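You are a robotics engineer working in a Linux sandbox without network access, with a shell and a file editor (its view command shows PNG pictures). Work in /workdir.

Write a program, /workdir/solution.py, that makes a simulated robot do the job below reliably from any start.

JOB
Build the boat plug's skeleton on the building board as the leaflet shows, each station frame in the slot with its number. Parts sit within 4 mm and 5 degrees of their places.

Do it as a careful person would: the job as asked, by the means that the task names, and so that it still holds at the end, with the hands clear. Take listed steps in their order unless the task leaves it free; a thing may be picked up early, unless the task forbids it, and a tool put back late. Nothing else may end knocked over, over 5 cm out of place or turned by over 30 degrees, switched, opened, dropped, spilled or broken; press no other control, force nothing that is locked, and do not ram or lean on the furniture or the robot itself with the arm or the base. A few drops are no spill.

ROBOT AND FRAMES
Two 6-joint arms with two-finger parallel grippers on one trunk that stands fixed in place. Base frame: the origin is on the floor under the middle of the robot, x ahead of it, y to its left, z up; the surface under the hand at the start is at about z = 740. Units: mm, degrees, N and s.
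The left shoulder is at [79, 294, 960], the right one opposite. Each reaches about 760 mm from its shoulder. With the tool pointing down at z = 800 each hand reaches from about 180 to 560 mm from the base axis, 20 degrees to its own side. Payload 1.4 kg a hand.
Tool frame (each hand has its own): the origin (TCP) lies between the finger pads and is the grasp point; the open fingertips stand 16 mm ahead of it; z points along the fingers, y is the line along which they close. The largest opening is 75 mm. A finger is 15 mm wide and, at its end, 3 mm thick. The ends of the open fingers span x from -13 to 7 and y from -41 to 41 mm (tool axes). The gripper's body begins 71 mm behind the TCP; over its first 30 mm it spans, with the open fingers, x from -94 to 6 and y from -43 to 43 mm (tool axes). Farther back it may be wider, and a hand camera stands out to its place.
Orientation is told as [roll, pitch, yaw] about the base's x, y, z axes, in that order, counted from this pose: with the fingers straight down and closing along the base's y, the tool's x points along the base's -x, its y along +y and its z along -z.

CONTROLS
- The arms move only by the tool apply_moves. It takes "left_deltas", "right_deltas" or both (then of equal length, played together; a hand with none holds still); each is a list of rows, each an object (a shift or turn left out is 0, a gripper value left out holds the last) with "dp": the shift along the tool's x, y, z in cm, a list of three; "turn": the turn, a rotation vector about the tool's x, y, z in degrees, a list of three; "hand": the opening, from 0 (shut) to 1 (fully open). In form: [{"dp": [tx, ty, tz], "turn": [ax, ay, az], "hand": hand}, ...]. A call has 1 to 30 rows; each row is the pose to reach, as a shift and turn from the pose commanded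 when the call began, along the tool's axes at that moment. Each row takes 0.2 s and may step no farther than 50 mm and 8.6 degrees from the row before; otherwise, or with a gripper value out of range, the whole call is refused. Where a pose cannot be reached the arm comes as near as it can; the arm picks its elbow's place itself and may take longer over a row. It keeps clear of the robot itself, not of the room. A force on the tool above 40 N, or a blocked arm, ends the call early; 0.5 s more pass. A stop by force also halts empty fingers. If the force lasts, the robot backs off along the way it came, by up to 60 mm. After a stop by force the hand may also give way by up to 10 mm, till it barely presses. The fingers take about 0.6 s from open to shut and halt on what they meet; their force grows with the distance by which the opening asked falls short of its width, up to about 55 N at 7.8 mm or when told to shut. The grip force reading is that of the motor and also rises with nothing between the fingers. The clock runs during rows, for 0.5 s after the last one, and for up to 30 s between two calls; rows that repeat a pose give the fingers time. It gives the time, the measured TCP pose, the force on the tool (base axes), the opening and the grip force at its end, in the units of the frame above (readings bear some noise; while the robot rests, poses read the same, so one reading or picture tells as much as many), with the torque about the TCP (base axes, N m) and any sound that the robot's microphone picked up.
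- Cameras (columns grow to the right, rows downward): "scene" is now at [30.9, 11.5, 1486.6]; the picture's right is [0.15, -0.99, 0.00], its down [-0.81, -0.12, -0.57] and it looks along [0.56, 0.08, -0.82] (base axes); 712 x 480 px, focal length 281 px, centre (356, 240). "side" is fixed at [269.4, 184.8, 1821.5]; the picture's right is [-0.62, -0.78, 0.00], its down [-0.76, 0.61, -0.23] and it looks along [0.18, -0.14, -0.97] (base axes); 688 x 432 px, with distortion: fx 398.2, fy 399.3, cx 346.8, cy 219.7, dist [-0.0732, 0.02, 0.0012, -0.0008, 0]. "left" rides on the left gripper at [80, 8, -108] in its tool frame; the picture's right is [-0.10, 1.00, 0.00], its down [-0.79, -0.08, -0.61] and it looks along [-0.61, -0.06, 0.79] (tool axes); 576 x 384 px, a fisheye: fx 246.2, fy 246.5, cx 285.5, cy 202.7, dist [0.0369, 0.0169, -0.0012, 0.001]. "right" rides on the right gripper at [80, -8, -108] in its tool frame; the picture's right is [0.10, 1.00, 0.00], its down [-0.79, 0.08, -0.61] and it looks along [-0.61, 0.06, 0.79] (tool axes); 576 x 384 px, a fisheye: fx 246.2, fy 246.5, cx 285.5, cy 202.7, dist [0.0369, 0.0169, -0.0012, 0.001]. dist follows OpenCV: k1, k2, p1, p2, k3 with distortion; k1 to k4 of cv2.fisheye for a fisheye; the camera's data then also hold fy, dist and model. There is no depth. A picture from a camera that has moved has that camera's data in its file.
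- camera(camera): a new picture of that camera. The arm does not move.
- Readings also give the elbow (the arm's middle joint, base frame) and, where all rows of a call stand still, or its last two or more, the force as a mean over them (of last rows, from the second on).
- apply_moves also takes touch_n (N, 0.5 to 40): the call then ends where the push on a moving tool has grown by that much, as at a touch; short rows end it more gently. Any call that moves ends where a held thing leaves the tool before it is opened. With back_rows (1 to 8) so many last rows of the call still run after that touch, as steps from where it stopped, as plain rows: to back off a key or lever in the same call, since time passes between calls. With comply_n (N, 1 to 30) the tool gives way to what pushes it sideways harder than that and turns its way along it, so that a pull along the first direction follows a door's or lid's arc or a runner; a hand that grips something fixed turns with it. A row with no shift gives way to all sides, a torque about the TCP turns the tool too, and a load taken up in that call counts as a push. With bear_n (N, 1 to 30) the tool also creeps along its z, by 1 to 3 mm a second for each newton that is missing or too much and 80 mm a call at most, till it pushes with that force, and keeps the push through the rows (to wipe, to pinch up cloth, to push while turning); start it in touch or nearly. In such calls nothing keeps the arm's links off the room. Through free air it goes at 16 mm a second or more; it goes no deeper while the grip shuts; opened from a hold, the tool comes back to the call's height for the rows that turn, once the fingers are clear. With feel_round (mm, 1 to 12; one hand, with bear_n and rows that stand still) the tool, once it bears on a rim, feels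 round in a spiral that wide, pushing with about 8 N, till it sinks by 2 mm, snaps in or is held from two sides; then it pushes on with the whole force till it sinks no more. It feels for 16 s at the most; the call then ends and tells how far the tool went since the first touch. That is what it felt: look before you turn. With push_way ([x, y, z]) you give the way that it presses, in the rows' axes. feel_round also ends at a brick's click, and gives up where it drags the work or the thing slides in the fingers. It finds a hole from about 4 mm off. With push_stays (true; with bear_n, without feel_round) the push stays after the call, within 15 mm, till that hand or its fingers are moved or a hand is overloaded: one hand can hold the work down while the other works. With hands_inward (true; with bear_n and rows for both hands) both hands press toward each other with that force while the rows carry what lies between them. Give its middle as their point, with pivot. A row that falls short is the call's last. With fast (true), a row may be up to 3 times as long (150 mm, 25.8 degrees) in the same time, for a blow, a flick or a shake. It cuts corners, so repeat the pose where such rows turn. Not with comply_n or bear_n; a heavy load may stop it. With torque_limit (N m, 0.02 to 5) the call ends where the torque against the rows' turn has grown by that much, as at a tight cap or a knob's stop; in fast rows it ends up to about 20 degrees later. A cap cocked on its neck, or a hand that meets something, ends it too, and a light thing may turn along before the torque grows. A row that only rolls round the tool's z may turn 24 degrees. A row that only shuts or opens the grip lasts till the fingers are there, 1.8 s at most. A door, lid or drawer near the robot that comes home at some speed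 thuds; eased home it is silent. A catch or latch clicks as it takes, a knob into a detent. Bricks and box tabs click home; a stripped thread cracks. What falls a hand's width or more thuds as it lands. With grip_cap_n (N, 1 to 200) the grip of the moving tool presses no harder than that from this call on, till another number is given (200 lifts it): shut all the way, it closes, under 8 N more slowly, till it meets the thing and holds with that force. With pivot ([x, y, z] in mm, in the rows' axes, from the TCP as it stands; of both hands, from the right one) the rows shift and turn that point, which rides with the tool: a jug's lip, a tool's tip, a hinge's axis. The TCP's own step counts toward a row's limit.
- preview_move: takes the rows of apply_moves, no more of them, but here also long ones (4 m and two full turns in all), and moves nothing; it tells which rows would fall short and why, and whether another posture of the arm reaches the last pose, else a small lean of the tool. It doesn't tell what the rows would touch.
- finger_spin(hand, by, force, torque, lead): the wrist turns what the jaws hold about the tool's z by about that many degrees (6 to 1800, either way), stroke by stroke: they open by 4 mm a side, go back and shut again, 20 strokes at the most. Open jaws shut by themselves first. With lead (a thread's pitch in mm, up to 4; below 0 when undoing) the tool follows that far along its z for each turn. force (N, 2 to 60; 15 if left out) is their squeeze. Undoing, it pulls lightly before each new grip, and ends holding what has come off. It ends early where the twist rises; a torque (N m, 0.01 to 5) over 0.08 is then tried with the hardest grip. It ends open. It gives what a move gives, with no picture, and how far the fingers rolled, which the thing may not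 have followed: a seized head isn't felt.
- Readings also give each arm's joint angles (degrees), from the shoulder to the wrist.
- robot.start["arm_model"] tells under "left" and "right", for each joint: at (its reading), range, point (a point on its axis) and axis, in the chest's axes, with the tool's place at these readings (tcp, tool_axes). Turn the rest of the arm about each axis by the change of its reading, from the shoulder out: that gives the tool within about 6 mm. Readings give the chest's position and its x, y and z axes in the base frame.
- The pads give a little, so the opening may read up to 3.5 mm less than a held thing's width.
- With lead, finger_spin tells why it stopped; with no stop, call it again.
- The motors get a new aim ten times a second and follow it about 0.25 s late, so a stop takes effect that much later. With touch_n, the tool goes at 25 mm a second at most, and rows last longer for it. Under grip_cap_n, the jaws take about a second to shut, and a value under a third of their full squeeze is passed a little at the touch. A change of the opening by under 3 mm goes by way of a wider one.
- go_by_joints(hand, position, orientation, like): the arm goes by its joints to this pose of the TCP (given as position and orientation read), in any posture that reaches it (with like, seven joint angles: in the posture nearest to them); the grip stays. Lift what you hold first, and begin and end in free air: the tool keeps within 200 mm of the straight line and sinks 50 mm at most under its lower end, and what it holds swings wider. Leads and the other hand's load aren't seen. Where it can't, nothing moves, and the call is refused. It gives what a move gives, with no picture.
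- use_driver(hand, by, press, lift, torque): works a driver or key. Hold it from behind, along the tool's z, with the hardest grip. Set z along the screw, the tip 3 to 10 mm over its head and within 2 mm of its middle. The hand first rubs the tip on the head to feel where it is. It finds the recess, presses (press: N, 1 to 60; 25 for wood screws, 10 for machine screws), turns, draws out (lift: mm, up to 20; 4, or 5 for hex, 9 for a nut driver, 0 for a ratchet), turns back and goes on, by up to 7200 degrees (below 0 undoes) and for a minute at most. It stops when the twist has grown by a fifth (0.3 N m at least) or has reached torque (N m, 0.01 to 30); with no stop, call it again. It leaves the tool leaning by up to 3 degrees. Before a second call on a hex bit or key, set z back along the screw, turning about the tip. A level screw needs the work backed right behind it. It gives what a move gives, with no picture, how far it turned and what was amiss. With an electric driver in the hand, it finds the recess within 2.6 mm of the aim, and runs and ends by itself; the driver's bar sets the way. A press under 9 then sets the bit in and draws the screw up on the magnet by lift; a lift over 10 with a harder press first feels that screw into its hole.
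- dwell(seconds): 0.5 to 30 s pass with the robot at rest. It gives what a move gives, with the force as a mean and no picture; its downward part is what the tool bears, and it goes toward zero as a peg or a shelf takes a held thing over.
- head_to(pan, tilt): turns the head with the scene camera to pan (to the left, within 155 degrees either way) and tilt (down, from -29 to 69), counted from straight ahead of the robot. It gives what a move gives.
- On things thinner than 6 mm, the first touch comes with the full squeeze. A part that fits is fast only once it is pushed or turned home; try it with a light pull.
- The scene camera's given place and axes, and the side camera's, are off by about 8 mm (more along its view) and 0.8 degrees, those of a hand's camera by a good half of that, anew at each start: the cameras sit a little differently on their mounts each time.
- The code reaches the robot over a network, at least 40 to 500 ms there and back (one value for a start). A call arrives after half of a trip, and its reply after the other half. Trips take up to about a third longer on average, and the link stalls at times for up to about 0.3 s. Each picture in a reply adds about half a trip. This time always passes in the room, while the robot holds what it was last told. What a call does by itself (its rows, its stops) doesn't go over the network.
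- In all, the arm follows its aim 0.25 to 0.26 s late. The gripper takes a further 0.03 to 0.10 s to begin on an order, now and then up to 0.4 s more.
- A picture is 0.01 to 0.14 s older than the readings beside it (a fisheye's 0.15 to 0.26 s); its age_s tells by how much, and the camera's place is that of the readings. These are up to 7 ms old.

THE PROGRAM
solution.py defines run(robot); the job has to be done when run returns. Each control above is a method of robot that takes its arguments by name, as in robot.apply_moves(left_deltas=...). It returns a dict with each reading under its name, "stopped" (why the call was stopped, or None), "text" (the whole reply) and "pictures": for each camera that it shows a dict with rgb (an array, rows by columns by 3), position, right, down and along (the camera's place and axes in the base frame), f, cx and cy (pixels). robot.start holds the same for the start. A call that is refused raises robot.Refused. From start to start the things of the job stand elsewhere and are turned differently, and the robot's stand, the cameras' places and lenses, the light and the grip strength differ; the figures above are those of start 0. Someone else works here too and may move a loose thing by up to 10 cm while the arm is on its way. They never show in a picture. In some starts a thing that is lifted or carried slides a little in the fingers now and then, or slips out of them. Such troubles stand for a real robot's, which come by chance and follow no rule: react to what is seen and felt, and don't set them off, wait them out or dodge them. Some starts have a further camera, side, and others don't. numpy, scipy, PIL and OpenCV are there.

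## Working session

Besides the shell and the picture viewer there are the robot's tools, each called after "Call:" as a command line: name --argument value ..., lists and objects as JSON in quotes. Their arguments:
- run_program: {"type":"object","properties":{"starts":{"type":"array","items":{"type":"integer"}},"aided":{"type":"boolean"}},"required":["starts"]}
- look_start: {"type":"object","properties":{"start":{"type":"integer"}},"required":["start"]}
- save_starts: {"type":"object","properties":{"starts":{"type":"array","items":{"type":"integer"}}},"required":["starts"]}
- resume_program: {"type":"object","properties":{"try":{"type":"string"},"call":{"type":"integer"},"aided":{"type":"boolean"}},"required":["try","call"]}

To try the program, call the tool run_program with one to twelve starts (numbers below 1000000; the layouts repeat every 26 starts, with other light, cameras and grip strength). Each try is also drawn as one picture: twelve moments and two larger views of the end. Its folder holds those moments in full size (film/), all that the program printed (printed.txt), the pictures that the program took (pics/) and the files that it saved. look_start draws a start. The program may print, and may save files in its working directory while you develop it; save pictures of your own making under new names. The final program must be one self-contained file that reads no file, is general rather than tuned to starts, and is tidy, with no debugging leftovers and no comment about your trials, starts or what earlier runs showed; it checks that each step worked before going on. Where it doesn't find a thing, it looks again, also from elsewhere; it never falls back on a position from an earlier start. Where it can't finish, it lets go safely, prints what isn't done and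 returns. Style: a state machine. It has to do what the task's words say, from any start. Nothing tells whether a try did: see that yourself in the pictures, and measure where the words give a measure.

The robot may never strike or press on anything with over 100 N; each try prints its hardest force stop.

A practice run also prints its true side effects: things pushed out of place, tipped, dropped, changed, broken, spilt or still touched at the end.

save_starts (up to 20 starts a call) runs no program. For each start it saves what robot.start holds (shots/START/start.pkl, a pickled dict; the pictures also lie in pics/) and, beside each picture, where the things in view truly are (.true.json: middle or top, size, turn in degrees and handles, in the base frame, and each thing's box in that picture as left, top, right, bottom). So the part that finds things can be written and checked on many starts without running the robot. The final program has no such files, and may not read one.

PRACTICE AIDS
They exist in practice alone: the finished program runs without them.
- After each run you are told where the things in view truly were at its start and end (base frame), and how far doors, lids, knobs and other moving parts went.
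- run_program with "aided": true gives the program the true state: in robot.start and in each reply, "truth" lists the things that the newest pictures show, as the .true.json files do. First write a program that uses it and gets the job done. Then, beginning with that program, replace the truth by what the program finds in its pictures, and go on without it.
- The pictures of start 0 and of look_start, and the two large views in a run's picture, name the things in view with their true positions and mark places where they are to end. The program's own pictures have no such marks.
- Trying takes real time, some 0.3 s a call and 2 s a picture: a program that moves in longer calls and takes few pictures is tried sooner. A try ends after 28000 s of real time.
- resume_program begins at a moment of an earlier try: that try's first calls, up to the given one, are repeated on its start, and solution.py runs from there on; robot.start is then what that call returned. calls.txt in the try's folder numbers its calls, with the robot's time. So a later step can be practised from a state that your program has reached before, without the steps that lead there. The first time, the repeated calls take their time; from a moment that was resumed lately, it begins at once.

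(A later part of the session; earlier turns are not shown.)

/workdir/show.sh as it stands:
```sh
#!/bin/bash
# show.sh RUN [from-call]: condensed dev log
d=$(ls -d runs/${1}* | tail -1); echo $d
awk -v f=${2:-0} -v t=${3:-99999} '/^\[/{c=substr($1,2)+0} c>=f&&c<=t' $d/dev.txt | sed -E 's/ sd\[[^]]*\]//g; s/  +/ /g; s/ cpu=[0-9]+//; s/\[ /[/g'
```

```bash
cd /workdir; cat src/h_move.py src/i_bench.py
```

```text
# ---------------------------------------------------------------------------
# Moving an arm
# ---------------------------------------------------------------------------

SLACK = np.array([0.12, 0.25, -0.4, 0.6, 0.6, 0.6])
CALL_ROWS = 30


class Link:
    """The robot with its latest readings."""

    def __init__(self, robot):
        self.robot, self.readings = robot, robot.start

    def call(self, control, **arguments):
        try:
            reply = getattr(self.robot, control)(**arguments)
        except self.robot.Refused as reason:
            raise Setback(f"{control} was refused: {reason}") from None
        if "left_position" in reply:
            self.readings = reply
        return reply

    def picture(self, camera):
        return Picture(self.call("camera", camera=camera)["pictures"][camera])


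def swings(size, count=6):
    """Shrinking swings to and fro; they leave the joints in the middle of their friction."""
    return np.outer(np.repeat(np.linspace(size, 0.7, count) * (-1) ** np.arange(count), 2), SLACK)


class Arm:
    """One arm. `aim` is the posture last asked for; `held` is the pose of `load` in the hand's camera."""

    def __init__(self, link, hand):
        self.link, self.hand, self.side = link, hand, SIDES[hand]
        start = link.readings
        told = Picture(start["pictures"][hand]).told
        self.calibration = Calibration(self.side, inv(read_pose(start, hand)) @ told)
        self.aim, self.parked, self.calibrated = self.posture, False, False
        self.load = self.held = None

    @property
    def posture(self):
        return joints_for(self.side, read_pose(self.link.readings, self.hand))

    @property
    def width(self):
        return float(self.link.readings[self.hand + "_width"])

    @property
    def tool(self):
        return self.calibration.tool(self.posture)

    @property
    def hold(self):
        """The tool's pose on its load."""
        return inv(self.calibration.mount() @ self.held)

    @property
    def load_pose(self):
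        return self.tool @ inv(self.hold)

    def send(self, postures, opening=None, **options):
        """Runs one call's rows; tells why the call was stopped, if it was."""
        steps = [between(forward(self.side, self.aim), T) for T in forward(self.side, np.array(postures))]
        rows = [{"dp": (step[:3] / 10).tolist(), "turn": step[3:].tolist()} for step in steps]
        if opening is not None:
            rows[0]["hand"] = float(opening / FULL_OPENING)
        stopped = self.link.call("apply_moves", **{self.hand + "_deltas": rows}, **options)["stopped"]
        self.aim, self.parked = self.posture if stopped else postures[-1], False
        return stopped

    def play(self, postures, opening=None):
        """Runs through some postures, a row each."""
        while len(postures):
            turns = np.abs(np.diff([self.aim, *postures[:CALL_ROWS]], axis=0)).sum(1).cumsum()
            count = max(1, np.sum(turns < 170))
            stopped = self.send(postures[:count], opening)
            postures = postures[count:]
            lag = between(forward(self.side, self.aim), forward(self.side, self.posture))
            if stopped or np.linalg.norm(lag * (1, 1, 1, 4, 4, 4)) > 45:
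                self.aim = self.posture
                raise Setback(f"the {self.hand} arm stopped short ({stopped or 'out of reach'})")

    def take_reading_for_aim(self, share):
        """Where the tool has come to rest, it tells of the position that was asked for."""
        T = forward(self.side, self.aim)
        self.aim = joints_for(self.side, shifted(T, share * (forward(self.side, self.posture) - T)[:3, 3]))

    def between_postures(self, a, b, stride=42.0):
        """Postures that lead from a to b, the tool going no more than so many mm in a row."""
        tools = forward(self.side, np.linspace(a, b, 21))
        steps = np.array([between(A, B) for A, B in zip(tools, tools[1:])])
        length = max(np.linalg.norm(steps[:, :3], axis=1).max(), 5.6 * np.linalg.norm(steps[:, 3:], axis=1).max())
        return list(np.linspace(a, b, 2 + int(20 * length / stride))[1:])

    def line(self, T, stride=10.0):
        """Postures that take the tool straight to the true pose T."""
        here = self.calibration.tool(self.aim)
        step = between(here, T)
        count = 1 + int(max(np.linalg.norm(step[:3]), 5.6 * np.linalg.norm(step[3:])) / stride)
        postures, margins = self.calibration.joints(np.array([nudged(here, step * k / count) for k in range(1, count + 1)]))
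        if margins.min() < -1:
            raise Setback(f"the {self.hand} arm cannot go straight there")
        return list(postures)

    def glide(self, T, opening=None, stride=10.0):
        postures = self.line(T, stride)
        self.play(postures + postures[-1:], opening)

    def settle(self, postures, opening=None, size=1.8):
        """Runs through the postures and comes to rest exactly at the last."""
        q = postures[-1]
        self.play(postures + list(q + swings(size)) + [q], opening)
        self.take_reading_for_aim(0.5)

    def press(self, force, rows, radius=0.0):
        """Bears straight down for some rows, circling ever wider up to the radius and back."""
        count = np.arange(rows)
        radii = radius * np.interp(count, (0, 2, rows - 6, rows - 3), (0, 0.5, 1, 0))
        shifts = radii[:, None] * np.c_[np.cos(count), np.sin(count), np.zeros(rows)]
        postures = self.calibration.joints(shifted(self.calibration.tool(self.aim), shifts))[0]
        self.send(list(postures), bear_n=force, push_way=(-self.tool[2, :3]).tolist())
        self.take_reading_for_aim(1)

    def set_opening(self, opening):
        self.play([self.aim], opening)

    def within_reach(self, T):
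        """A posture for the pose T, drawn in toward the shoulder as far as needed."""
        inward = unit(np.array([60 - T[0, 3], 300 * self.side - T[1, 3], 0]))
        postures = self.calibration.joints(np.array([shifted(T, inward * pull) for pull in range(0, 250, 8)]))[0]
        q = postures[np.argmax(postures[:, 2] > JOINT_LOW[2] + 7)]
        return np.clip(q, JOINT_LOW + 3, JOINT_HIGH - 3)

    def cloud(self, opening):
        """Points on the gripper and its load, in the tool's frame."""
        points = gripper_cloud(round(opening))
        if self.load is None:
            return points
        return np.r_[points, carry(inv(self.hold), self.load.shape.cloud(5))]

    def route(self, goal, obstacles, opening):
        """Postures that lead to the posture `goal`, over whatever stands between."""
        cloud = self.cloud(max(self.width, opening or 0))
        ends = [self.calibration.tool(q) for q in (self.aim, goal)]
        best = None
        for height in (0, 100, 140, 180, 220, 260, 300):
            stops = [self.aim]
            for q, T in zip((self.aim, goal), ends):
                rise = TABLE + height - T[2, 3]
                stops += [self.within_reach(shifted(T, UP * rise * share)) for share in (0.5, 1)] if rise > 5 else [q, q]
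            stops = [*stops[:3], stops[4], stops[3], goal]
            fine = np.array([q for a, b in zip(stops, stops[1:]) for q in self.between_postures(a, b, 12)])
            tools = self.calibration.tool(fine)
            room = np.minimum(obstacles.room(carry(tools, cloud)), 1 + body_room(carry(forward(self.side, fine), cloud)))
            way = np.cumsum(np.r_[0, np.linalg.norm(np.diff(tools[:, :3, 3], axis=0), axis=1)])
            wanted = np.searchsorted(GAPS, 0.45 * np.minimum(way, way[-1] - way))
            cost = np.sum(np.maximum(wanted - room, 0) ** 2) + 5 * np.sum(room == 0) + way[-1] / 400
            if best is None or cost < best[0]:
                best = cost, stops
        stops = [q for q, last in zip(best[1], [None] + best[1]) if last is None or np.abs(q - last).max() > 1e-6]
        postures = []
        for n, (a, b) in enumerate(zip(stops, stops[1:])):
            postures += self.between_postures(a, b)
        return self.eased([self.aim] + postures)

    def eased(self, postures):
        """The same way, with short rows at its start and its end."""
        marks = np.arange(len(postures), dtype=float)
        ramp = np.array([0.2, 0.55]) * min(1.0, marks[-1] / 2)
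        inner = np.linspace(ramp[1], marks[-1] - ramp[1], max(2, len(postures) - 1))
        times = np.r_[ramp[0], inner, marks[-1] - ramp[0], marks[-1]]
        return list(np.array([np.interp(times, marks, column) for column in np.array(postures).T]).T)

    def travel(self, goal, obstacles, opening=None):
        self.play(self.route(goal, obstacles, opening) + [goal] * 3, opening)

    def park(self, obstacles):
        """Takes the arm aside, out of the head camera's view of the table."""
        if not self.parked:
            position, angles = [200, 500 * self.side, 990], [0, 0, 50 * self.side]
            self.play(self.route(joints_for(self.side, tool_pose(position, angles)), obstacles, None))
            self.link.call("go_by_joints", hand=self.hand, position=position, orientation=angles)
            self.parked = True


# ---------------------------------------------------------------------------
# What is known of the table, and the views that keep it up to date
# ---------------------------------------------------------------------------

class Bench:
    """The things on the table. The board, as first seen, sets the frame for all the rest."""

    def __init__(self):
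        self.parts = make_parts()
        self.frames = [part for part in self.parts if part.shape in FRAMES]
        self.steps = make_steps(self.parts)
        self.board, self.leaflet, self.area = None, None, None
        self.racks, self.unread_racks = [], []

    def things(self, *without):
        """All that has a known place, as (shape, pose)."""
        things = [(BOARD, self.board), (LEAFLET, self.leaflet), *((RACK, T) for T in self.racks),
                  *((FULL_RACK, T) for T in self.unread_racks),
                  *((part.shape, part.pose) for part in self.parts if part not in without)]
        return [(shape, T) for shape, T in things if T is not None and shape not in without]

    def obstacles(self, *without):
        return Obstacles(self.things(*without))

    def goal(self, step):
        return (step.base.pose if step.base else self.board) @ step.place

    def loose(self):
        """The parts that should stand free on the table."""
        return [part for part in self.parts if not part.seated and not part.slotted
                and (part not in self.frames or len(self.racks) * len(RACK_SLOTS) == len(self.frames))]


class View:
    """A picture from a camera whose pose is known."""

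    SPACING, GOOD_SCORE = 1.5, 0.5

    def __init__(self, bench, picture, camera):
        self.bench, self.picture, self.camera, self.placed = bench, picture, camera, False

    def foreground(self):
        """What rides with the camera, as (shape, pose in the camera)."""
        return []

    def doubt(self, T):
        """The spread that the camera's own uncertainty adds to a pose."""
        return spread_of(1, 1, 1.5, 0.4, 0.4, 0.4)

    def fit(self, bodies, T, spread, others):
        """Fits bodies that lie about at T, among other things; also gives their pose on the table."""
        back = inv(self.camera)
        others = [(shape, back @ B) for shape, B in others] + self.foreground()
        fit = Fit(self.picture, bodies, back @ T, spread + self.doubt(T), others, back[:3, 2], self.SPACING)
        fit.place = self.camera @ fit.pose
        return fit

    def top_view(self, things):
        return TopView(self.picture, self.camera, things + [(shape, self.camera @ T) for shape, T in self.foreground()])

    def fit_part(self, part, T, shift):
        spread = table_spread(T, shift, shift * (0.5 if part.slender else 2.5))
        return self.fit([(part.shape, SAME)], T, spread, self.bench.things(part))

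    def confirm(self, part):
        """The fit of a part about where it was last seen, or None if it is not there."""
        poses = [part.pose] + ([] if part.shape in FRAMES else [half_turned(part.shape, part.pose)])
        fit = max((self.fit_part(part, T, 3) for T in poses), key=lambda f: f.score * min(1, f.count / 25))
        return fit if fit.score > self.GOOD_SCORE and fit.count > 15 else None

    def seek(self, part, top_view):
        """The fit of a part wherever the picture shows it, or None."""
        fits = [(overlap, self.fit_part(part, T, 4)) for overlap, T in top_view.candidates(part.shape, part.colour)]
        fits = [(overlap + fit.score, fit) for overlap, fit in fits if fit.score > self.GOOD_SCORE and fit.count > 15]
        merit, fit = max(fits, key=lambda f: f[0], default=(0, None))
        return fit if merit > 1.1 else None

    def find(self, parts):
        """Brings these parts' poses up to date; gives back those that the picture does not show."""
        missing = []
        for part in parts:
            fit = self.confirm(part) if part.pose is not None else None
            if fit:
                part.pose = put_down(part.shape, fit.place)
            else:
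                missing.append(part)
        for part in sorted(missing, key=lambda p: -np.prod(np.sort(p.shape.high - p.shape.low)[1:])):
            fit = self.seek(part, self.top_view(self.bench.things(*missing)))
            if fit:
                part.pose = put_down(part.shape, fit.place)
                missing.remove(part)
        return missing


class HeadView(View):
    """A picture of the head's camera, placed by the board in it."""

    def __init__(self, bench, link):
        picture = link.picture("scene")
        super().__init__(bench, picture, picture.told)
        poses = [bench.board] if bench.board is not None else [
            T for _, T in self.top_view([]).candidates(BOARD, "wood", most=2)]
        fits = [self.fit([(BOARD, SAME)], T, table_spread(T, 12, 2), bench.things(BOARD)) for T in poses]
        fit = max(fits, key=lambda f: f.score, default=None)
        if fit and fit.score > (0.8 if bench.board is None else 0.5):
            if bench.board is None:
                bench.board = levelled(fit.place)
            self.camera, self.placed = bench.board @ inv(fit.pose), True

    def doubt(self, T):
        if self.placed:
            return super().doubt(T)
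        return spread_at(spread_of(5, 5, 9, 0.6, 0.6, 0.6), inv(self.camera) @ T)

    def find_leaflet(self):
        guess = self.bench.board @ pose((150, 0, 0))
        fit = self.fit([(LEAFLET, SAME)], guess, spread_of(40, 80, 1, 0.5, 0.5, 10), self.bench.things())
        self.bench.leaflet = levelled(fit.place) if fit.score > 0.3 else self.bench.board @ pose((100, 0, 0))

    def find_area(self):
        """The part of the table on which things may be stood: from its near edge to the board."""
        bench = self.bench
        x, y, _ = np.array([carry(T, shape.middle) for shape, T in bench.things(LEAFLET)]).T
        near = self.top_view([]).near_edge(x.min()) + 15
        bench.area = np.array([(near, y.min() - 70), (bench.board[0, 3] + 60, y.max() + 70)])

    def find_racks(self):
        bench = self.bench
        bodies = [(RACK, SAME)] + [(FRAMES[1], slot) for slot in RACK_SLOTS]
        while len(bench.racks) + len(bench.unread_racks) < len(FRAMES) / len(RACK_SLOTS):
            fits = [self.fit(bodies, T, table_spread(T, 6, 10), bench.things())
                    for _, T in self.top_view(bench.things()).candidates(FULL_RACK, "wood")]
            fit = max(fits, key=lambda f: f.score, default=None)
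            if fit is None or fit.score < 0.35:
                return False
            turn = 180 * round(yaw_of(inv(bench.board) @ fit.place) / 180)
            bench.unread_racks.append(nudged(levelled(fit.place), (0, 0, 0, 0, 0, turn)))
        return True


class HandView(View):
    """A picture of a hand's camera. What it shows of fixed things corrects the arm's calibration."""

    SPACING = 2.5

    def __init__(self, bench, arm):
        self.arm, self.calibration, self.posture = arm, arm.calibration, arm.posture
        self.calibration.arrive(self.posture)
        super().__init__(bench, arm.link.picture(arm.hand), self.calibration.camera(self.posture))

    def gripper(self):
        return [(shape, inv(self.calibration.mount())) for shape in gripper_shapes(round(self.arm.width))]

    def foreground(self):
        return self.gripper() + ([(self.arm.load.shape, self.arm.held)] if self.arm.load else [])

    def sight(self, T):
        return lambda state: inv(self.calibration.camera(self.posture, state)) @ T

    def doubt(self, T):
        if self.placed:
            return spread_of(0.2, 0.2, 0.2, 0.1, 0.1, 0.1)
        return self.calibration.expect(self.sight(T))[2]

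    def learn(self, sight, fit):
        self.calibration.learn(sight, fit)
        self.camera = self.calibration.camera(self.posture)

    def learn_from(self, fit):
        """Takes in the fit of a thing on the table; gives where the thing then lies."""
        self.learn(self.sight(self.camera @ fit.guess), fit)
        return self.camera @ fit.pose

    def sight_fingers(self):
        def sight(state):
            return inv(self.calibration.mount(state))

        guess, _, spread = self.calibration.expect(sight)
        (fingers, _), body = self.gripper()
        fit = Fit(self.picture, [(fingers, SAME)], guess, spread, [body], self.camera[2, :3], 2)
        if fit.score > 0.4:
            self.learn(sight, fit)

    def sight_board(self, pressed=False):
        """Places the camera by the board. An arm that presses is bent, and learns nothing from it."""
        bench = self.bench
        bend = spread_at(spread_of(3, 3, 4, 0.7, 0.7, 0.7), inv(self.camera) @ bench.board) * pressed
        fit = self.fit([(BOARD, SAME)], bench.board, bend, bench.things(BOARD))
        if fit.score < 0.55 or fit.count < 60:
            return False
        if pressed:
            self.camera, self.placed = bench.board @ inv(fit.pose), True
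        else:
            self.learn_from(fit)
        return True

    def sight_load(self):
        """Measures how the load sits in the fingers; tells whether it is seen there.

        A flat part is seen edge-on, which tells little of its place between the pads: there the
        picture overrules the grasp only if it plainly shows that the part has slid.
        """
        arm, back = self.arm, inv(self.camera)
        others = self.gripper() + [(shape, back @ T) for shape, T in self.bench.things()]
        pads = inv(arm.hold @ pose(PAD))

        def fit_within(shift, turn):
            spread = spread_at(spread_of(shift, 0.5, shift, 0.5, turn, 0.5), pads)
            return Fit(self.picture, [(arm.load.shape, SAME)], arm.held, spread, others, back[:3, 2], 2)

        fit, slid = fit_within(*((0.15, 0.1) if arm.load.flat else (1, 0.7))), fit_within(5, 5)
        if slid.score > fit.score + (0.12 if arm.load.flat else 0.05):
            fit = slid
        if fit.score > 0.4:
            arm.held = fit.pose
        return fit.score > 0.4

    def sight_seated(self, part):
        """Measures where a part sits that has only the play of its seat."""
        spread = spread_of(1, 1.5, 1, *((0.3, 2, 0.3) if part.slender else (1.5, 1.5, 1.5)))
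        fit = self.fit([(part.shape, SAME)], part.pose, spread, self.bench.things(part))
        if fit.score > 0.45:
            part.pose = fit.place
        return fit.score > 0.45

    def read_rack(self, rack):
        """Tells the frames in a rack apart by their outlines."""
        bench = self.bench
        others = [(shape, T) for shape, T in bench.things() if T is not rack]
        bodies = [(RACK, SAME)] + [(FRAMES[1], slot) for slot in RACK_SLOTS]
        place = levelled(self.fit(bodies, rack, table_spread(rack, 2, 1), others).place)
        unknown = [part for part in bench.frames if part.pose is None and not part.seated]
        shapes = [FRAMES[1]] * len(RACK_SLOTS)
        for _ in range(2):
            standing = [(shape, place @ slot) for shape, slot in zip(shapes, RACK_SLOTS)]
            scores = np.array([[self.fit([(part.shape, SAME)], T, table_spread(T, 1, 0.5),
                                         others + [(RACK, place)] + standing[:n] + standing[n + 1:]).score
                                for part in unknown] for n, (_, T) in enumerate(standing)])
            slots, chosen = linear_sum_assignment(scores, maximize=True)
            shapes = [unknown[k].shape for k in chosen]
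        if scores[slots, chosen].min() < 0.5:
            return False
        for slot, k in zip(RACK_SLOTS, chosen):
            unknown[k].pose, unknown[k].slotted = place @ slot, True
        bench.racks.append(place)
        bench.unread_racks = [T for T in bench.unread_racks if T is not rack]
        return True
```

```bash
cd /workdir; cat src/j_build.py; cat dev.py build.py rp.py x3.py pv.py
```

```text
# ---------------------------------------------------------------------------
# The job, as a state machine: each state does one thing and gives back the next state
# ---------------------------------------------------------------------------

HEAD_AIMS = ((0, 58), (25, 54), (-25, 54), (0, 47))
BOARD_VIEWS = (((-50, 110, 200), (0, -12, 0)), ((-40, 10, 150), (-12, -22, -45)),
               ((-20, 190, 150), (-22, -5, 35)), ((-90, 130, 140), (12, -30, -10)))
MOST_SETBACKS = 12


class Builder:
    def __init__(self, robot):
        self.link, self.bench = Link(robot), Bench()
        self.arms = {hand: Arm(self.link, hand) for hand in SIDES}
        self.plan, self.arm, self.setbacks, self.attempts = None, None, 0, 0

    def run(self, state):
        while state:
            try:
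                state = state()
            except Setback as trouble:
                print(f"Setback: {trouble}.")
                self.setbacks += 1
                state = self.recover if self.setbacks <= MOST_SETBACKS else None

    @property
    def step(self):
        return next((step for step in self.bench.steps if not step.filled), None)

    def use(self, hand):
        """Makes this arm the working one, with the other out of its way."""
        self.arm = self.arms[hand]
        for arm in self.arms.values():
            if arm is not self.arm:
                arm.park(self.bench.obstacles())
        return self.arm

    def view(self):
        return HandView(self.bench, self.arm)

    def begin(self):
        for arm in self.arms.values():
            T = arm.tool
            arm.play(arm.between_postures(arm.aim, arm.within_reach(shifted(T, UP * max(0, 960 - T[2, 3])))))
        return self.survey

    def survey(self):
        """Looks over the table with the head's camera, the arms aside."""
        bench = self.bench
        for arm in self.arms.values():
            arm.park(bench.obstacles())
        missing, racks_found = bench.loose(), False
        for pan, tilt in HEAD_AIMS:
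            if np.abs(np.subtract(self.link.readings["head pan, tilt"], (pan, tilt))).max() > 2:
                self.link.call("head_to", pan=pan, tilt=tilt)
            view = HeadView(bench, self.link)
            if view.placed:
                if bench.leaflet is None:
                    view.find_leaflet()
                racks_found, missing = view.find_racks(), view.find(missing)
                if racks_found and bench.area is None:
                    view.find_area()
                if racks_found and not missing:
                    break
        if not racks_found:
            raise Setback("the board or a rack is not to be seen")
        return self.calibrate

    def calibrate(self):
        """Each arm looks at the board from several postures, to learn where its hand truly is."""
        for hand, arm in self.arms.items():
            if arm.calibrated:
                continue
            self.use(hand)
            sightings = 0
            for n, (offset, angles) in enumerate(BOARD_VIEWS):
                T = tool_pose(self.bench.board[:3, 3] + np.multiply(offset, (1, arm.side, 1)),
                              np.multiply(angles, (arm.side, 1, arm.side)))
                arm.travel(arm.within_reach(T), self.bench.obstacles(), 30 if n else FULL_OPENING)
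                view = self.view()
                if n < 2:
                    view.sight_fingers()
                sightings += view.sight_board()
            if sightings < 3:
                raise Setback(f"the {hand} camera does not make out the board")
            arm.calibrated = True
        return self.read_racks

    def read_racks(self):
        for rack in sorted(self.bench.unread_racks, key=lambda T: T[1, 3]):
            arm = self.use("left" if rack[1, 3] > self.bench.board[1, 3] else "right")
            for offset, angles in (((-70, -50, 170), (0, -15, 0)), ((-90, 40, 170), (0, -20, 0))):
                T = tool_pose(rack[:3, 3] + np.multiply(offset, (1, arm.side, 1)), angles)
                arm.travel(arm.within_reach(T), self.bench.obstacles(), FULL_OPENING)
                view = self.view()
                view.sight_board()
                if view.read_rack(rack):
                    break
            else:
                raise Setback("the frames in a rack cannot be told apart")
        return self.choose

    def planner(self, part):
        calibrations = {hand: arm.calibration for hand, arm in self.arms.items()}
        return Planner(calibrations, part, self.bench.goal(self.step), self.bench.obstacles(part), self.bench.area)

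    def choose(self):
        """Plans the next move of the first step that is not done."""
        if self.step is None:
            return None
        parts = [part for part in self.step.choice if not part.seated and part.pose is not None]
        if not parts:
            raise Setback(f"the {self.step.choice[0].name} is not to be seen")
        self.plan = min(filter(None, (self.planner(part).plan() for part in parts)), key=lambda p: p.cost, default=None)
        if self.plan is None:
            raise Setback(f"no grip reaches the {parts[0].name}")
        return self.approach

    def approach(self):
        """Brings the open hand over the part and looks at it from there."""
        plan, part, arm = self.plan, self.plan.part, self.use(self.plan.hand)
        expected = part.pose
        entry = expected @ plan.grip.entry
        hover = shifted(entry, UP * hover_height(part, expected, entry))
        arm.travel(arm.calibration.joints(hover)[0], self.bench.obstacles(), plan.grip.opening)
        view = self.view()
        view.sight_board()
        fit = view.confirm(part)
        if fit is None:
            raise Setback(f"the {part.name} is not where it was")
        place = view.learn_from(fit)
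        part.pose = levelled(place, expected[2, 3]) if part.slotted else put_down(part.shape, place)
        moved = between(entry, part.pose @ plan.grip.entry)
        if np.linalg.norm(moved[:3]) > 10 or np.linalg.norm(moved[3:]) > 8:
            return self.choose
        return self.grasp

    def grasp(self):
        """Takes the part, lifts it clear and sees how it sits in the fingers."""
        part, grip, arm = self.plan.part, self.plan.grip, self.arm
        entry = part.pose @ grip.entry
        rise = hover_height(part, part.pose, entry)
        arm.glide(shifted(entry, UP * (arm.tool[2, 3] - entry[2, 3])))
        arm.settle(arm.line(entry), size=1.4)
        arm.set_opening(0)
        if not grip.width - 5 < arm.width < grip.width + 3:
            raise Setback(f"the fingers missed the {part.name}")
        hold = nudged(grip.hold, between(entry, arm.tool) * (1, 0, 1, 0, 1, 0))
        arm.load, arm.held = part, inv(hold @ arm.calibration.mount())
        part.pose, part.slotted = None, False
        arm.glide(shifted(arm.tool, UP * rise), stride=7)
        if not self.view().sight_load():
            raise Setback(f"the {part.name} is not in the fingers")
        return self.carry

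    def carry(self):
        plan, arm = self.plan, self.arm
        hover = shifted(plan.target, UP * (plan.part.depth + 12)) @ arm.hold
        arm.travel(arm.calibration.joints(hover)[0], self.bench.obstacles())
        self.attempts = 0
        return self.align if plan.final else self.set_down

    def look_at_seat(self, pressed=False):
        """Measures the load and its place in one picture; gives both their poses."""
        view, step = self.view(), self.step
        if not view.sight_board(pressed):
            raise Setback("the board is not to be seen")
        if not view.sight_load():
            raise Setback(f"the {self.plan.part.name} is not in the fingers")
        if step.base:
            view.sight_seated(step.base)
        return view.camera @ self.arm.held, self.bench.goal(step)

    def align(self):
        """Brings the load just over its seat."""
        arm, part = self.arm, self.plan.part
        _, goal = self.look_at_seat()
        arm.settle(arm.line(shifted(goal, UP * (part.depth + 3)) @ arm.hold))
        return self.insert

    def insert(self):
        """Bears the load down into its seat, circling if it did not go in at once."""
        arm, part = self.arm, self.plan.part
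        arm.press(4, *((26, 3 + self.attempts) if self.attempts else (11 + part.depth // 4, 0)))
        self.attempts += 1
        for again in (True, False):
            T, goal = self.look_at_seat(pressed=True)
            points = part.foot if part.slender else [carry(arm.hold, PAD)]
            heights = (carry(inv(goal) @ T, points) - points)[:, 2]
            if heights.max() < 3:
                return self.release
            if again:
                arm.press(5, 16, 3.5)
        arm.settle(arm.line(shifted(arm.tool, UP * (part.depth + 16 - heights.min())), 6))
        if self.attempts > 2:
            raise Setback(f"the {part.name} does not go in")
        return self.align

    def set_down(self):
        """Stands the load on the table, to take it anew from there."""
        arm = self.arm
        self.view().sight_load()
        arm.settle(arm.line(shifted(self.plan.target, UP * 3) @ arm.hold), size=1.4)
        arm.press(2, 5)
        return self.release

    def release(self):
        """Lets go and rises."""
        arm, part, final = self.arm, self.plan.part, self.plan.final
        tool = arm.tool
        part.pose = self.bench.goal(self.step) if final else put_down(part.shape, arm.load_pose)
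        arm.load = None
        arm.set_opening(min(self.plan.grip.width + 12, FULL_OPENING))
        arm.glide(shifted(tool, UP * hover_height(part, part.pose, tool)), stride=8)
        return self.inspect if final else self.choose

    def inspect(self):
        """Looks at the placed part from beside it."""
        arm, part, tool = self.arm, self.plan.part, self.arm.tool
        aside = tool[:3, 1] * np.sign(tool[:3, 1] @ ((60, 300 * arm.side, 0) - tool[:3, 3]))
        arm.travel(arm.within_reach(shifted(tool, 70 * aside + 25 * UP)), self.bench.obstacles())
        view = self.view()
        if not view.sight_board() or not view.sight_seated(part):
            raise Setback(f"the {part.name} is not in its place")
        part.seated, self.step.filled = True, part
        return self.survey

    def recover(self):
        """After a setback: gets the hand clear, with its load if it still has one."""
        arm = self.arm
        if arm is None:
            return self.survey
        if arm.load and arm.width < 5:
            arm.load = None
        if arm.load is None and arm.width < self.plan.grip.opening - 3:
            arm.set_opening(self.plan.grip.opening)
        arm.play(arm.between_postures(arm.aim, arm.within_reach(shifted(arm.tool, UP * 50)), 12))
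        return self.carry if arm.load else self.survey


def run(robot):
    builder = Builder(robot)
    builder.run(builder.begin)


# ============================ DEV ONLY ============================
import pickle, io, base64, time, zlib
np.set_printoptions(precision=2, suppress=True, linewidth=220)
_D = dict(calls=0, pics=0, t0=time.time(), log=[], builder=None, stop=None, fits=[])
def _globals(b):
    g = {k: v for k, v in globals().items() if isinstance(v, Shape) or (isinstance(v, type) and v.__module__ == Builder.__module__)}
    g.update({f'F{k}': f for k, f in enumerate(FRAMES)})
    return g
def snapshot(b):
    names = {id(v): k for k, v in _globals(b).items()}
    names[id(b.link)] = 'link'
    names.update({id(p.grips): f'grips{k}' for k, p in enumerate(b.bench.parts)})
    class P(pickle.Pickler):
        def persistent_id(s, o): return names.get(id(o))
    f = io.BytesIO(); P(f).dump(b); return f.getvalue()
def restore(blob, link):
    g = _globals(None); g['link'] = link
    g.update({f'grips{k}': p.grips for k, p in enumerate(make_parts())})
    class U(pickle.Unpickler):
        def persistent_load(s, k): return g[k]
    return U(io.BytesIO(blob)).load()
_out = io.StringIO()
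def say(*a): print("   ", *a, file=_out)
_print = print
def print(*a, **k):
    if 'file' not in k: _print(*a, file=_out); _print(f"[{_D['calls']}]", *a)
    else: _print(*a, **k)
_call = Link.call
def call(self, control, **k):
    r = _call(self, control, **k); _D['calls'] += 1
    if control == 'camera':
        _D['pics'] += 1
        d = r['pictures'][k['camera']]
        _D['log'].append(dict(call=_D['calls'], cam=k['camera'], pic={a: b for a, b in d.items() if a != 'rgb'}, read={a: b for a, b in self.readings.items() if a not in ('pictures', 'text', 'arm_model')}, truth=r.get('truth'), snap=snapshot(_D['builder']) if _D['builder'] else None))
        cv2.imwrite(f"p{_D['calls']:04d}.png", np.asarray(d['rgb'])[..., ::-1])
    elif r.get('stopped'): say('STOPPED', r['stopped'])
    return r
Link.call = call
_settle = Arm.settle
def settle(self, postures, *a, **k):
    _settle(self, postures, *a, **k)
    say('settle', self.hand, 'dq', self.posture - postures[-1], 'd', self.tool[:3, 3] - self.calibration.tool(postures[-1])[:3, 3], 'F', self.link.readings[self.hand + '_ft_force'])
Arm.settle = settle
def _wrap(cls, name, after):
    f = getattr(cls, name)
    def w(self, *a, **k):
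        n = len(_D['fits']); r = f(self, *a, **k); after(self, a, r, _D['fits'][n:]); return r
    w.__name__ = name
    setattr(cls, name, w)
_fit = Fit.__init__
def fit_init(self, *a, **k):
    _fit(self, *a, **k); _D['fits'].append((self.score, self.count, self.step, np.sqrt(np.diag(self.cov))))
Fit.__init__ = fit_init
def _fs(F, n=2): return ' | '.join(f'{s:.2f}/{c} {st} sd{sd}' for s, c, st, sd in F[:n])
_wrap(HandView, 'sight_board', lambda s, a, r, F: say(f"p{_D['calls']} board", _fs(F)))
_wrap(HandView, 'sight_fingers', lambda s, a, r, F: say(f"p{_D['calls']} fingers", _fs(F)))
_wrap(HandView, 'sight_load', lambda s, a, r, F: say(f"p{_D['calls']} load", _fs(F)))
_wrap(HandView, 'confirm', lambda s, a, r, F: say(f"p{_D['calls']} confirm", a[0].name, _fs(F)))
_wrap(HandView, 'read_rack', lambda s, a, r, F: say(f"p{_D['calls']} rack", r, np.array([f[0] for f in F[1 + len(F) // 2:]]).reshape(3, -1).tolist().__repr__()[:0], np.array([f[0] for f in F[1 + len(F) // 2:]]).reshape(3, -1).round(2).tolist()))
_wrap(View, 'find', lambda s, a, r, F: say(f"p{_D['calls']} find missing", [p.name for p in r], [round(f[0], 2) for f in F][:30]))
_wrap(HandView, 'sight_seated', lambda s, a, r, F: say(f"p{_D['calls']} seated", a[0].name, _fs(F)))
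_wrap(Builder, 'look_at_seat', lambda s, a, r, F: say('>>>> at', between(r[1], r[0]), 'F', s.link.readings[s.arm.hand + '_ft_force']))
def _truth(s, a, r, F):
    tr = _D['log'][-1]['truth']
    if tr and s.arm.load:
        T = s.camera @ s.arm.held; W = s.bench.board; c = carry(inv(W) @ T, s.arm.load.shape.middle)
        f5 = _D.setdefault('W', np.array([t['centre'] for t in s.arm.link.robot.start['truth'] + tr if 'fifth' in t['name']][0]) + (0, 295, -48))
        t = min(tr, key=lambda t: np.linalg.norm(t['centre'] - f5 - c))
        say('TRUTH', t['name'], 'est-true', (c - (t['centre'] - f5)).round(1), 'tilt', t['tilt'], round(tilt_of(T), 1), 'yaw', round((yaw_of(inv(W) @ T) - t['yaw'] - 90 + 180) % 360 - 180, 1), 'w', s.arm.width)
_wrap(HandView, 'sight_load', _truth)
_wrap(Builder, 'inspect', lambda s, a, r, F: say('>>>> FINAL', s.plan.part.name, between(s.bench.goal([t for t in s.bench.steps if t.filled is s.plan.part][0]), s.plan.part.pose)))
def _desc(T):
    e = Rotation.from_matrix(T[:3, :3] @ DOWN).as_euler('xyz', degrees=True); return f'{T[:3, 3].round().astype(int)}{e.round().astype(int)}'
def _plan(s, a, r, F):
    p = s.plan
    if r is not None and p is not None and p.part.pose is not None: say('plan', p.part.name, p.hand, round(p.cost, 1), 'final' if p.final else 'RELAY', _desc(p.part.pose @ p.grip.entry), _desc(p.target @ p.grip.hold))
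_wrap(Builder, 'choose', _plan)
class Halt(BaseException): pass
def _state(name):
    f = getattr(Builder, name)
    def w(self):
        print(f"[{_D['calls']}] t={self.link.readings['t']:.0f} {name} {self.plan.part.name if self.plan else ''} cpu={time.process_time() - _D['cpu']:.0f} real={time.time() - _D['t0']:.0f}", file=_out)
        _D['snaps'][_D['calls'], name] = snapshot(self); _D['fits'].clear()
        if _D['stop'] and _D['stop'](self, name): raise Halt
        return f(self)
    w.__name__ = name
    setattr(Builder, name, w)
def run(robot):
    _D.update(calls=0, pics=0, t0=time.time(), cpu=time.process_time(), log=[], snaps={})
    try:
        if RESUME:
            _D['calls'] = RESUME[0]
            b = restore(zlib.decompress(base64.b64decode(RESUME[2])), Link(robot))
        else: b = Builder(robot)
        _D['builder'] = b
        b.run(getattr(b, RESUME[1]) if RESUME else b.begin)
    except Halt: pass
    finally:
        pickle.dump((_D['log'], _D['snaps']), open('log.pkl', 'wb'))
        open('dev.txt', 'w').write(_out.getvalue())
        print('calls', _D['calls'], 'pics', _D['pics'], 'real', round(time.time() - _D['t0']))
"""build.py final | dev [extra.py] [--resume RUN CALL STATE[:AS]]"""
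import sys,glob,pickle,base64,zlib,re
a=sys.argv[1:]
s=''.join(open(f).read() for f in sorted(glob.glob('/workdir/src/*.py')))
if a[0]=='dev':
    res=None
    if '--resume' in a:
        i=a.index('--resume'); run,call,state=a[i+1:i+4]; a=a[:i]
        snaps=pickle.load(open(glob.glob(f'/workdir/runs/{run}*/log.pkl')[0],'rb'))[1]
        blob=[v for k,v in snaps.items() if k==(int(call),state.split(':')[0])][0]
        res=(int(call),state.split(':')[-1],base64.b64encode(zlib.compress(blob)).decode())
    s+=open('/workdir/dev.py').read()+f'\nRESUME={res!r}\n'
    for f in a[1:]: s+=open(f).read()
    s+='''
for _n in [n for n in "begin survey calibrate read_racks choose approach grasp carry align insert release set_down recover search inspect finish give_up put_back experiment".split() if hasattr(Builder,n)]: _state(_n)
'''
open('/workdir/solution.py','w').write(s)
compile(s,'solution.py','exec'); print(len(s.splitlines()),'lines')
from lib2 import *
import io
_src=open('/workdir/dev.py').read()
exec(_src[_src.index('def _globals'):_src.index('_out = io')])
_logs={}
def logof(run):
    d=sorted(glob.glob(f'/workdir/runs/{run}*'))[-1]
    if d not in _logs: _logs[d]=pickle.load(open(d+'/log.pkl','rb'))
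    return d,_logs[d]
class Fake:
    def __init__(s,e,d): s.readings=e['read']; s.e,s.d=e,d
    def picture(s,cam): return Picture(dict(s.e['pic'],rgb=cv2.imread(f"{s.d}/p{s.e['call']:04d}.png")[...,::-1].copy()))
_mp=make_parts; make_parts=functools.lru_cache(None)(_mp)
def load(run,call):
    d,(log,_)=logof(run); e=[e for e in log if e['call']==call][0]
    return restore(e['snap'],Fake(e,d))
def calls(run): return [(e['call'],e['cam']) for e in logof(run)[1][0]]
FITS=[]
_fi=Fit.__init__
def _f(self,*a,**k): _fi(self,*a,**k); FITS.append(self)
Fit.__init__=_f
def crop(pic,fit,sc=3,pad=25,outs=None):
    px=fit.outline.pixels(fit.pose); im=draw(pic,outs or [(fit.outline,fit.pose)],sc,False)
    lo=np.maximum(px.min(0)-pad,0)*sc; hi=(px.max(0)+pad)*sc
    im=im[int(lo[1]):int(hi[1]),int(lo[0]):int(hi[0])]
    return im[::-1,::-1] if pic.fisheye else im
def sd(f): return np.sqrt(np.diag(f.cov))
MOST_SETBACKS=0
# pv.py RUN cols scale call call ...  -> v/a.png
import sys,glob,cv2,numpy as np
d=sorted(glob.glob(f'runs/{sys.argv[1]}*'))[-1]; cols=int(sys.argv[2]); sc=float(sys.argv[3]); ims=[]
for c in sys.argv[4:]:
    im=cv2.imread(f'{d}/p{int(c):04d}.png')
    if im.shape[1]==576: im=im[::-1,::-1]
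    im=cv2.resize((255*(im/255.)**.8).astype(np.uint8),None,fx=sc,fy=sc,interpolation=cv2.INTER_CUBIC); cv2.putText(im,c,(5,20),0,.6,(0,255,255),2); ims.append(im)
h=max(i.shape[0] for i in ims);w=max(i.shape[1] for i in ims)
M=np.zeros((h*((len(ims)+cols-1)//cols),w*cols,3),np.uint8)
for k,i in enumerate(ims): M[h*(k//cols):h*(k//cols)+i.shape[0],w*(k%cols):w*(k%cols)+i.shape[1]]=i
cv2.imwrite('v/a.png',M)
```

```bash
cd /workdir; ./show.sh 017_start2 | grep -E "TRUTH|>>>|plan|Setback|STOPPED" | cut -c1-200
```

```text
 plan bow block right 0.5 final [298 -262 787][0 0 -86] [487 -184 805][0 0 0]
 TRUTH bow block est-true [0.4 1. 1.1] tilt 1 0.2 yaw 0.3 w 49.0
 TRUTH bow block est-true [0.6 0.2 -0.8] tilt 1 0.4 yaw 0.4 w 49.0
 >>>> at [0.86 0.36 31.06 0.12 -0.37 -0.59] F [-0.2, -0.9, 0.8]
 TRUTH bow block est-true [0.8 -0.3 -0.9] tilt 1 0.3 yaw 0.3 w 49.0
 >>>> at [-0.08 0.93 14.92 0.22 -0.24 0.35] F [1.8, -0.6, 5.6]
 TRUTH bow block est-true [1. 0.2 -0.2] tilt 1 0.6 yaw 0.2 w 49.0
 >>>> at [0.26 0.36 -0.42 0.17 -0.56 0.23] F [3.6, 0.4, 9.3]
 >>>> FINAL bow block [-0.04 0.66 0.02 0.02 0.02 -0.17]
 plan stern block left 2.1 final [299 287 785][0 0 -119] [485 192 803][0 0 0]
 TRUTH stern block est-true [0.1 0.6 0.5] tilt 0 0.2 yaw 0.8 w 29.1
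 TRUTH stern block est-true [0.9 0.5 -0.7] tilt 1 0.5 yaw 0.1 w 29.1
 >>>> at [1.08 -1.73 32.23 -0.4 -0.32 -0.91] F [-0.2, 0.7, -0.4]
 TRUTH stern block est-true [0.3 -0. -0.2] tilt 0 0.2 yaw 0.1 w 29.1
 >>>> at [-0.58 0.97 15.67 0. -0.2 0.07] F [2.6, -0.1, 5.9]
 TRUTH stern block est-true [-0.4 0.6 -0.6] tilt 1 0.6 yaw 0.2 w 29.1
 >>>> at [-0.12 0.38 0.26 -0.37 -0.41 0.18] F [0.7, -0.9, 5.9]
 >>>> FINAL stern block [-0.36 0.02 -0.02 0.08 0.57 0.02]
 plan frame 1 right 19.5 final [458 -336 799][0 -40 0] [455 144 807][0 -40 0]
 TRUTH first station frame est-true [-0.3 0.7 -0.5] tilt 0 0.7 yaw 0.3 w 11.6
 TRUTH first station frame est-true [-3.1 0.5 -4.3] tilt 1 4.2 yaw 1.0 w 11.6
 >>>> at [-9.53 0.29 24.86 -0.29 4.2 1.02] F [0.4, 0.8, -0.7]
 TRUTH first station frame est-true [-2.1 0.6 -4.6] tilt 4 0.7 yaw 1.0 w 11.6
 >>>> at [0.86 -2.79 15.44 -0.69 0.07 0.03] F [-0.4, -0.1, 4.9]
 TRUTH first station frame est-true [4.3 0.4 -3.4] tilt 5 3.9 yaw 0.3 w 11.6
 >>>> at [14.59 0.22 12.71 -0.35 -3.88 -0.66] F [-1.7, 0.6, 7.1]
 TRUTH first station frame est-true [4.5 0.5 -3.2] tilt 5 3.8 yaw 0.5 w 11.6
 >>>> at [11.68 0.38 25.97 -0.21 -3.8 -0.54] F [-1.3, -2.4, -0.3]
 TRUTH first station frame est-true [4.5 0.7 -3.9] tilt 3 1.5 yaw 0.8 w 11.6
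 >>>> at [3.33 5.13 16.14 0.68 -1.36 -0.16] F [-1.7, -2.2, 1.4]
 TRUTH first station frame est-true [4.7 1.1 -3.9] tilt 3 1.7 yaw 1.1 w 11.6
 >>>> at [3.63 5.38 16.18 0.54 -1.61 0.14] F [-2.3, -0.4, 4.6]
 TRUTH first station frame est-true [3.8 0.9 -3.2] tilt 3 1.6 yaw 1.2 w 11.6
 >>>> at [-2.36 -0.88 21.9 0.43 -1.5 0.15] F [-1.2, -1.6, -1.1]
 TRUTH first station frame est-true [3.7 1. -4. ] tilt 3 1.4 yaw 1.2 w 11.6
 >>>> at [3.51 1.08 -1.91 0.15 -1.4 0.18] F [0.2, 2.0, 4.8]
 >>>> FINAL frame 1 [-0.59 -0.09 0.61 -0.02 0.54 -0.34]
 plan frame 2 left 3.6 final [483 304 801][0 -10 0] [484 90 809][0 -10 0]
 TRUTH second station frame est-true [-0. 0.5 0.8] tilt 0 0.3 yaw -0.2 w 11.4
 TRUTH second station frame est-true [0.2 -0.3 -0.9] tilt 0 0.5 yaw -0.0 w 11.4
 >>>> at [-2.05 0.88 31.83 0.2 0.45 -1.01] F [-0.8, -0.3, 0.2]
 TRUTH second station frame est-true [-0.1 -0.1 -0.9] tilt 0 0.3 yaw 0.2 w 11.4
 >>>> at [-0.11 2.03 17.83 0.28 0.03 0.21] F [1.5, -0.3, 2.7]
 TRUTH second station frame est-true [-0.4 0.5 -0.6] tilt 0 0.3 yaw 0.1 w 11.4
 >>>> at [-0.49 0.31 1.11 -0.27 0.07 0.13] F [0.1, 0.7, 0.4]
 >>>> FINAL frame 2 [-0.3 0.33 0.46 0.05 -0.1 0.1 ]
 plan frame 3 right 3.1 final [485 -386 800][0 -20 0] [483 36 809][0 -20 0]
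 TRUTH third station frame est-true [0.2 -0.7 0.5] tilt 0 0.5 yaw -0.4 w 11.6
 TRUTH third station frame est-true [-0.7 0.1 -0.8] tilt 1 1.1 yaw -0.1 w 11.6
 >>>> at [-6.48 -0.13 28.32 -0.25 1.09 0.87] F [0.6, 0.1, 0.0]
 TRUTH third station frame est-true [-1. -0.4 -0.6] tilt 0 0.2 yaw -0.0 w 11.6
 >>>> at [-0.94 -0.25 -0.52 0.2 -0.04 -0.03] F [0.2, 0.9, 7.8]
 >>>> FINAL frame 3 [-0.28 0.05 0.85 -0. 0.32 0.02]
 plan frame 4 left 9.3 final [479 404 790][0 -30 0] [482 -18 798][0 -30 0]
 TRUTH fourth station frame est-true [0.2 -0.1 -0.1] tilt 0 0.6 yaw -0.2 w 11.4
 TRUTH fourth station frame est-true [-0.2 0.4 -1.8] tilt 1 0.9 yaw 0.1 w 11.4
 >>>> at [-2.56 1.96 29.24 0.73 0.5 -0.87] F [-1.0, -0.2, 0.4]
 TRUTH fourth station frame est-true [-0.3 -0.6 -1.2] tilt 0 0.3 yaw 0.1 w 11.4
 >>>> at [-0.49 2.38 16.9 0.02 0.29 0.13] F [-2.3, 1.9, 4.2]
 TRUTH fourth station frame est-true [0.1 -0.5 -1.8] tilt 1 0.8 yaw 0.1 w 11.4
 >>>> at [3.53 -0.8 16.26 -0.39 -0.68 0.09] F [-2.2, 0.6, 8.0]
 TRUTH fourth station frame est-true [-1.1 -0. -1.5] tilt 0 0.4 yaw 0.2 w 11.4
 >>>> at [-0.88 3.01 24.58 0.02 -0.37 0.23] F [2.2, -2.2, -0.9]
 TRUTH fourth station frame est-true [-0.3 -0. -2. ] tilt 0 0.5 yaw -0.1 w 11.4
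 >>>> at [-0.55 -0.26 -0.97 -0.37 0.34 -0.06] F [-3.3, 2.3, 0.6]
 >>>> FINAL frame 4 [0.14 0.07 0.33 -0.05 0.19 -0.05]
 plan frame 5 right 1.6 final [486 -286 801][0 -10 0] [485 -72 809][0 -10 0]
 TRUTH fifth station frame est-true [-0.2 -0.1 -0.4] tilt 0 0.4 yaw 0.1 w 11.4
 TRUTH fifth station frame est-true [-0. -0.2 -0.1] tilt 0 0.6 yaw 0.5 w 11.4
 >>>> at [-3.43 1.82 31.95 0. 0.57 0.55] F [-1.0, -0.6, 0.5]
 TRUTH fifth station frame est-true [0.5 -0.1 -0.9] tilt 0 0.2 yaw -0.1 w 11.4
 >>>> at [-0.53 -0.23 0.22 -0.22 0.02 -0.06] F [-2.3, -1.6, 5.5]
 >>>> FINAL frame 5 [-0.4 -0.48 0.87 -0.14 0.14 -0.18]
 plan frame 6 left 19.3 final [454 354 799][0 -40 0] [457 -126 807][0 -40 0]
 TRUTH sixth station frame est-true [5. 1.5 0.3] tilt 0 0.9 yaw 0.4 w 11.2
 TRUTH sixth station frame est-true [4. -0.7 -1.7] tilt 2 1.5 yaw -0.1 w 11.2
 >>>> at [-5.82 2.62 25.59 0.59 1.38 -1.08] F [-0.5, 0.8, 0.5]
 TRUTH sixth station frame est-true [-1.8 1. -2.1] tilt 1 1.6 yaw -0.1 w 11.2
 >>>> at [-3.76 1.01 13.18 0.06 1.57 -0.11] F [0.2, -0.3, 2.3]
 TRUTH sixth station frame est-true [-1.4 0.6 -3.3] tilt 2 1.3 yaw 0.0 w 11.2
 >>>> at [-3.15 0.88 -2.08 0.44 1.2 0.04] F [-3.6, 0.9, 7.3]
 >>>> FINAL frame 6 [-0.85 0.1 0.46 0.07 0.57 -0.07]
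 plan stringer right 15.5 final [261 -37 760][0 -25 85] [536 -52 818][0 -25 81]
 TRUTH curved stringer est-true [-0.2 -2.2 2.5] tilt 0 0.1 yaw -0.9 w 10.9
Setback: the board is not to be seen.
```

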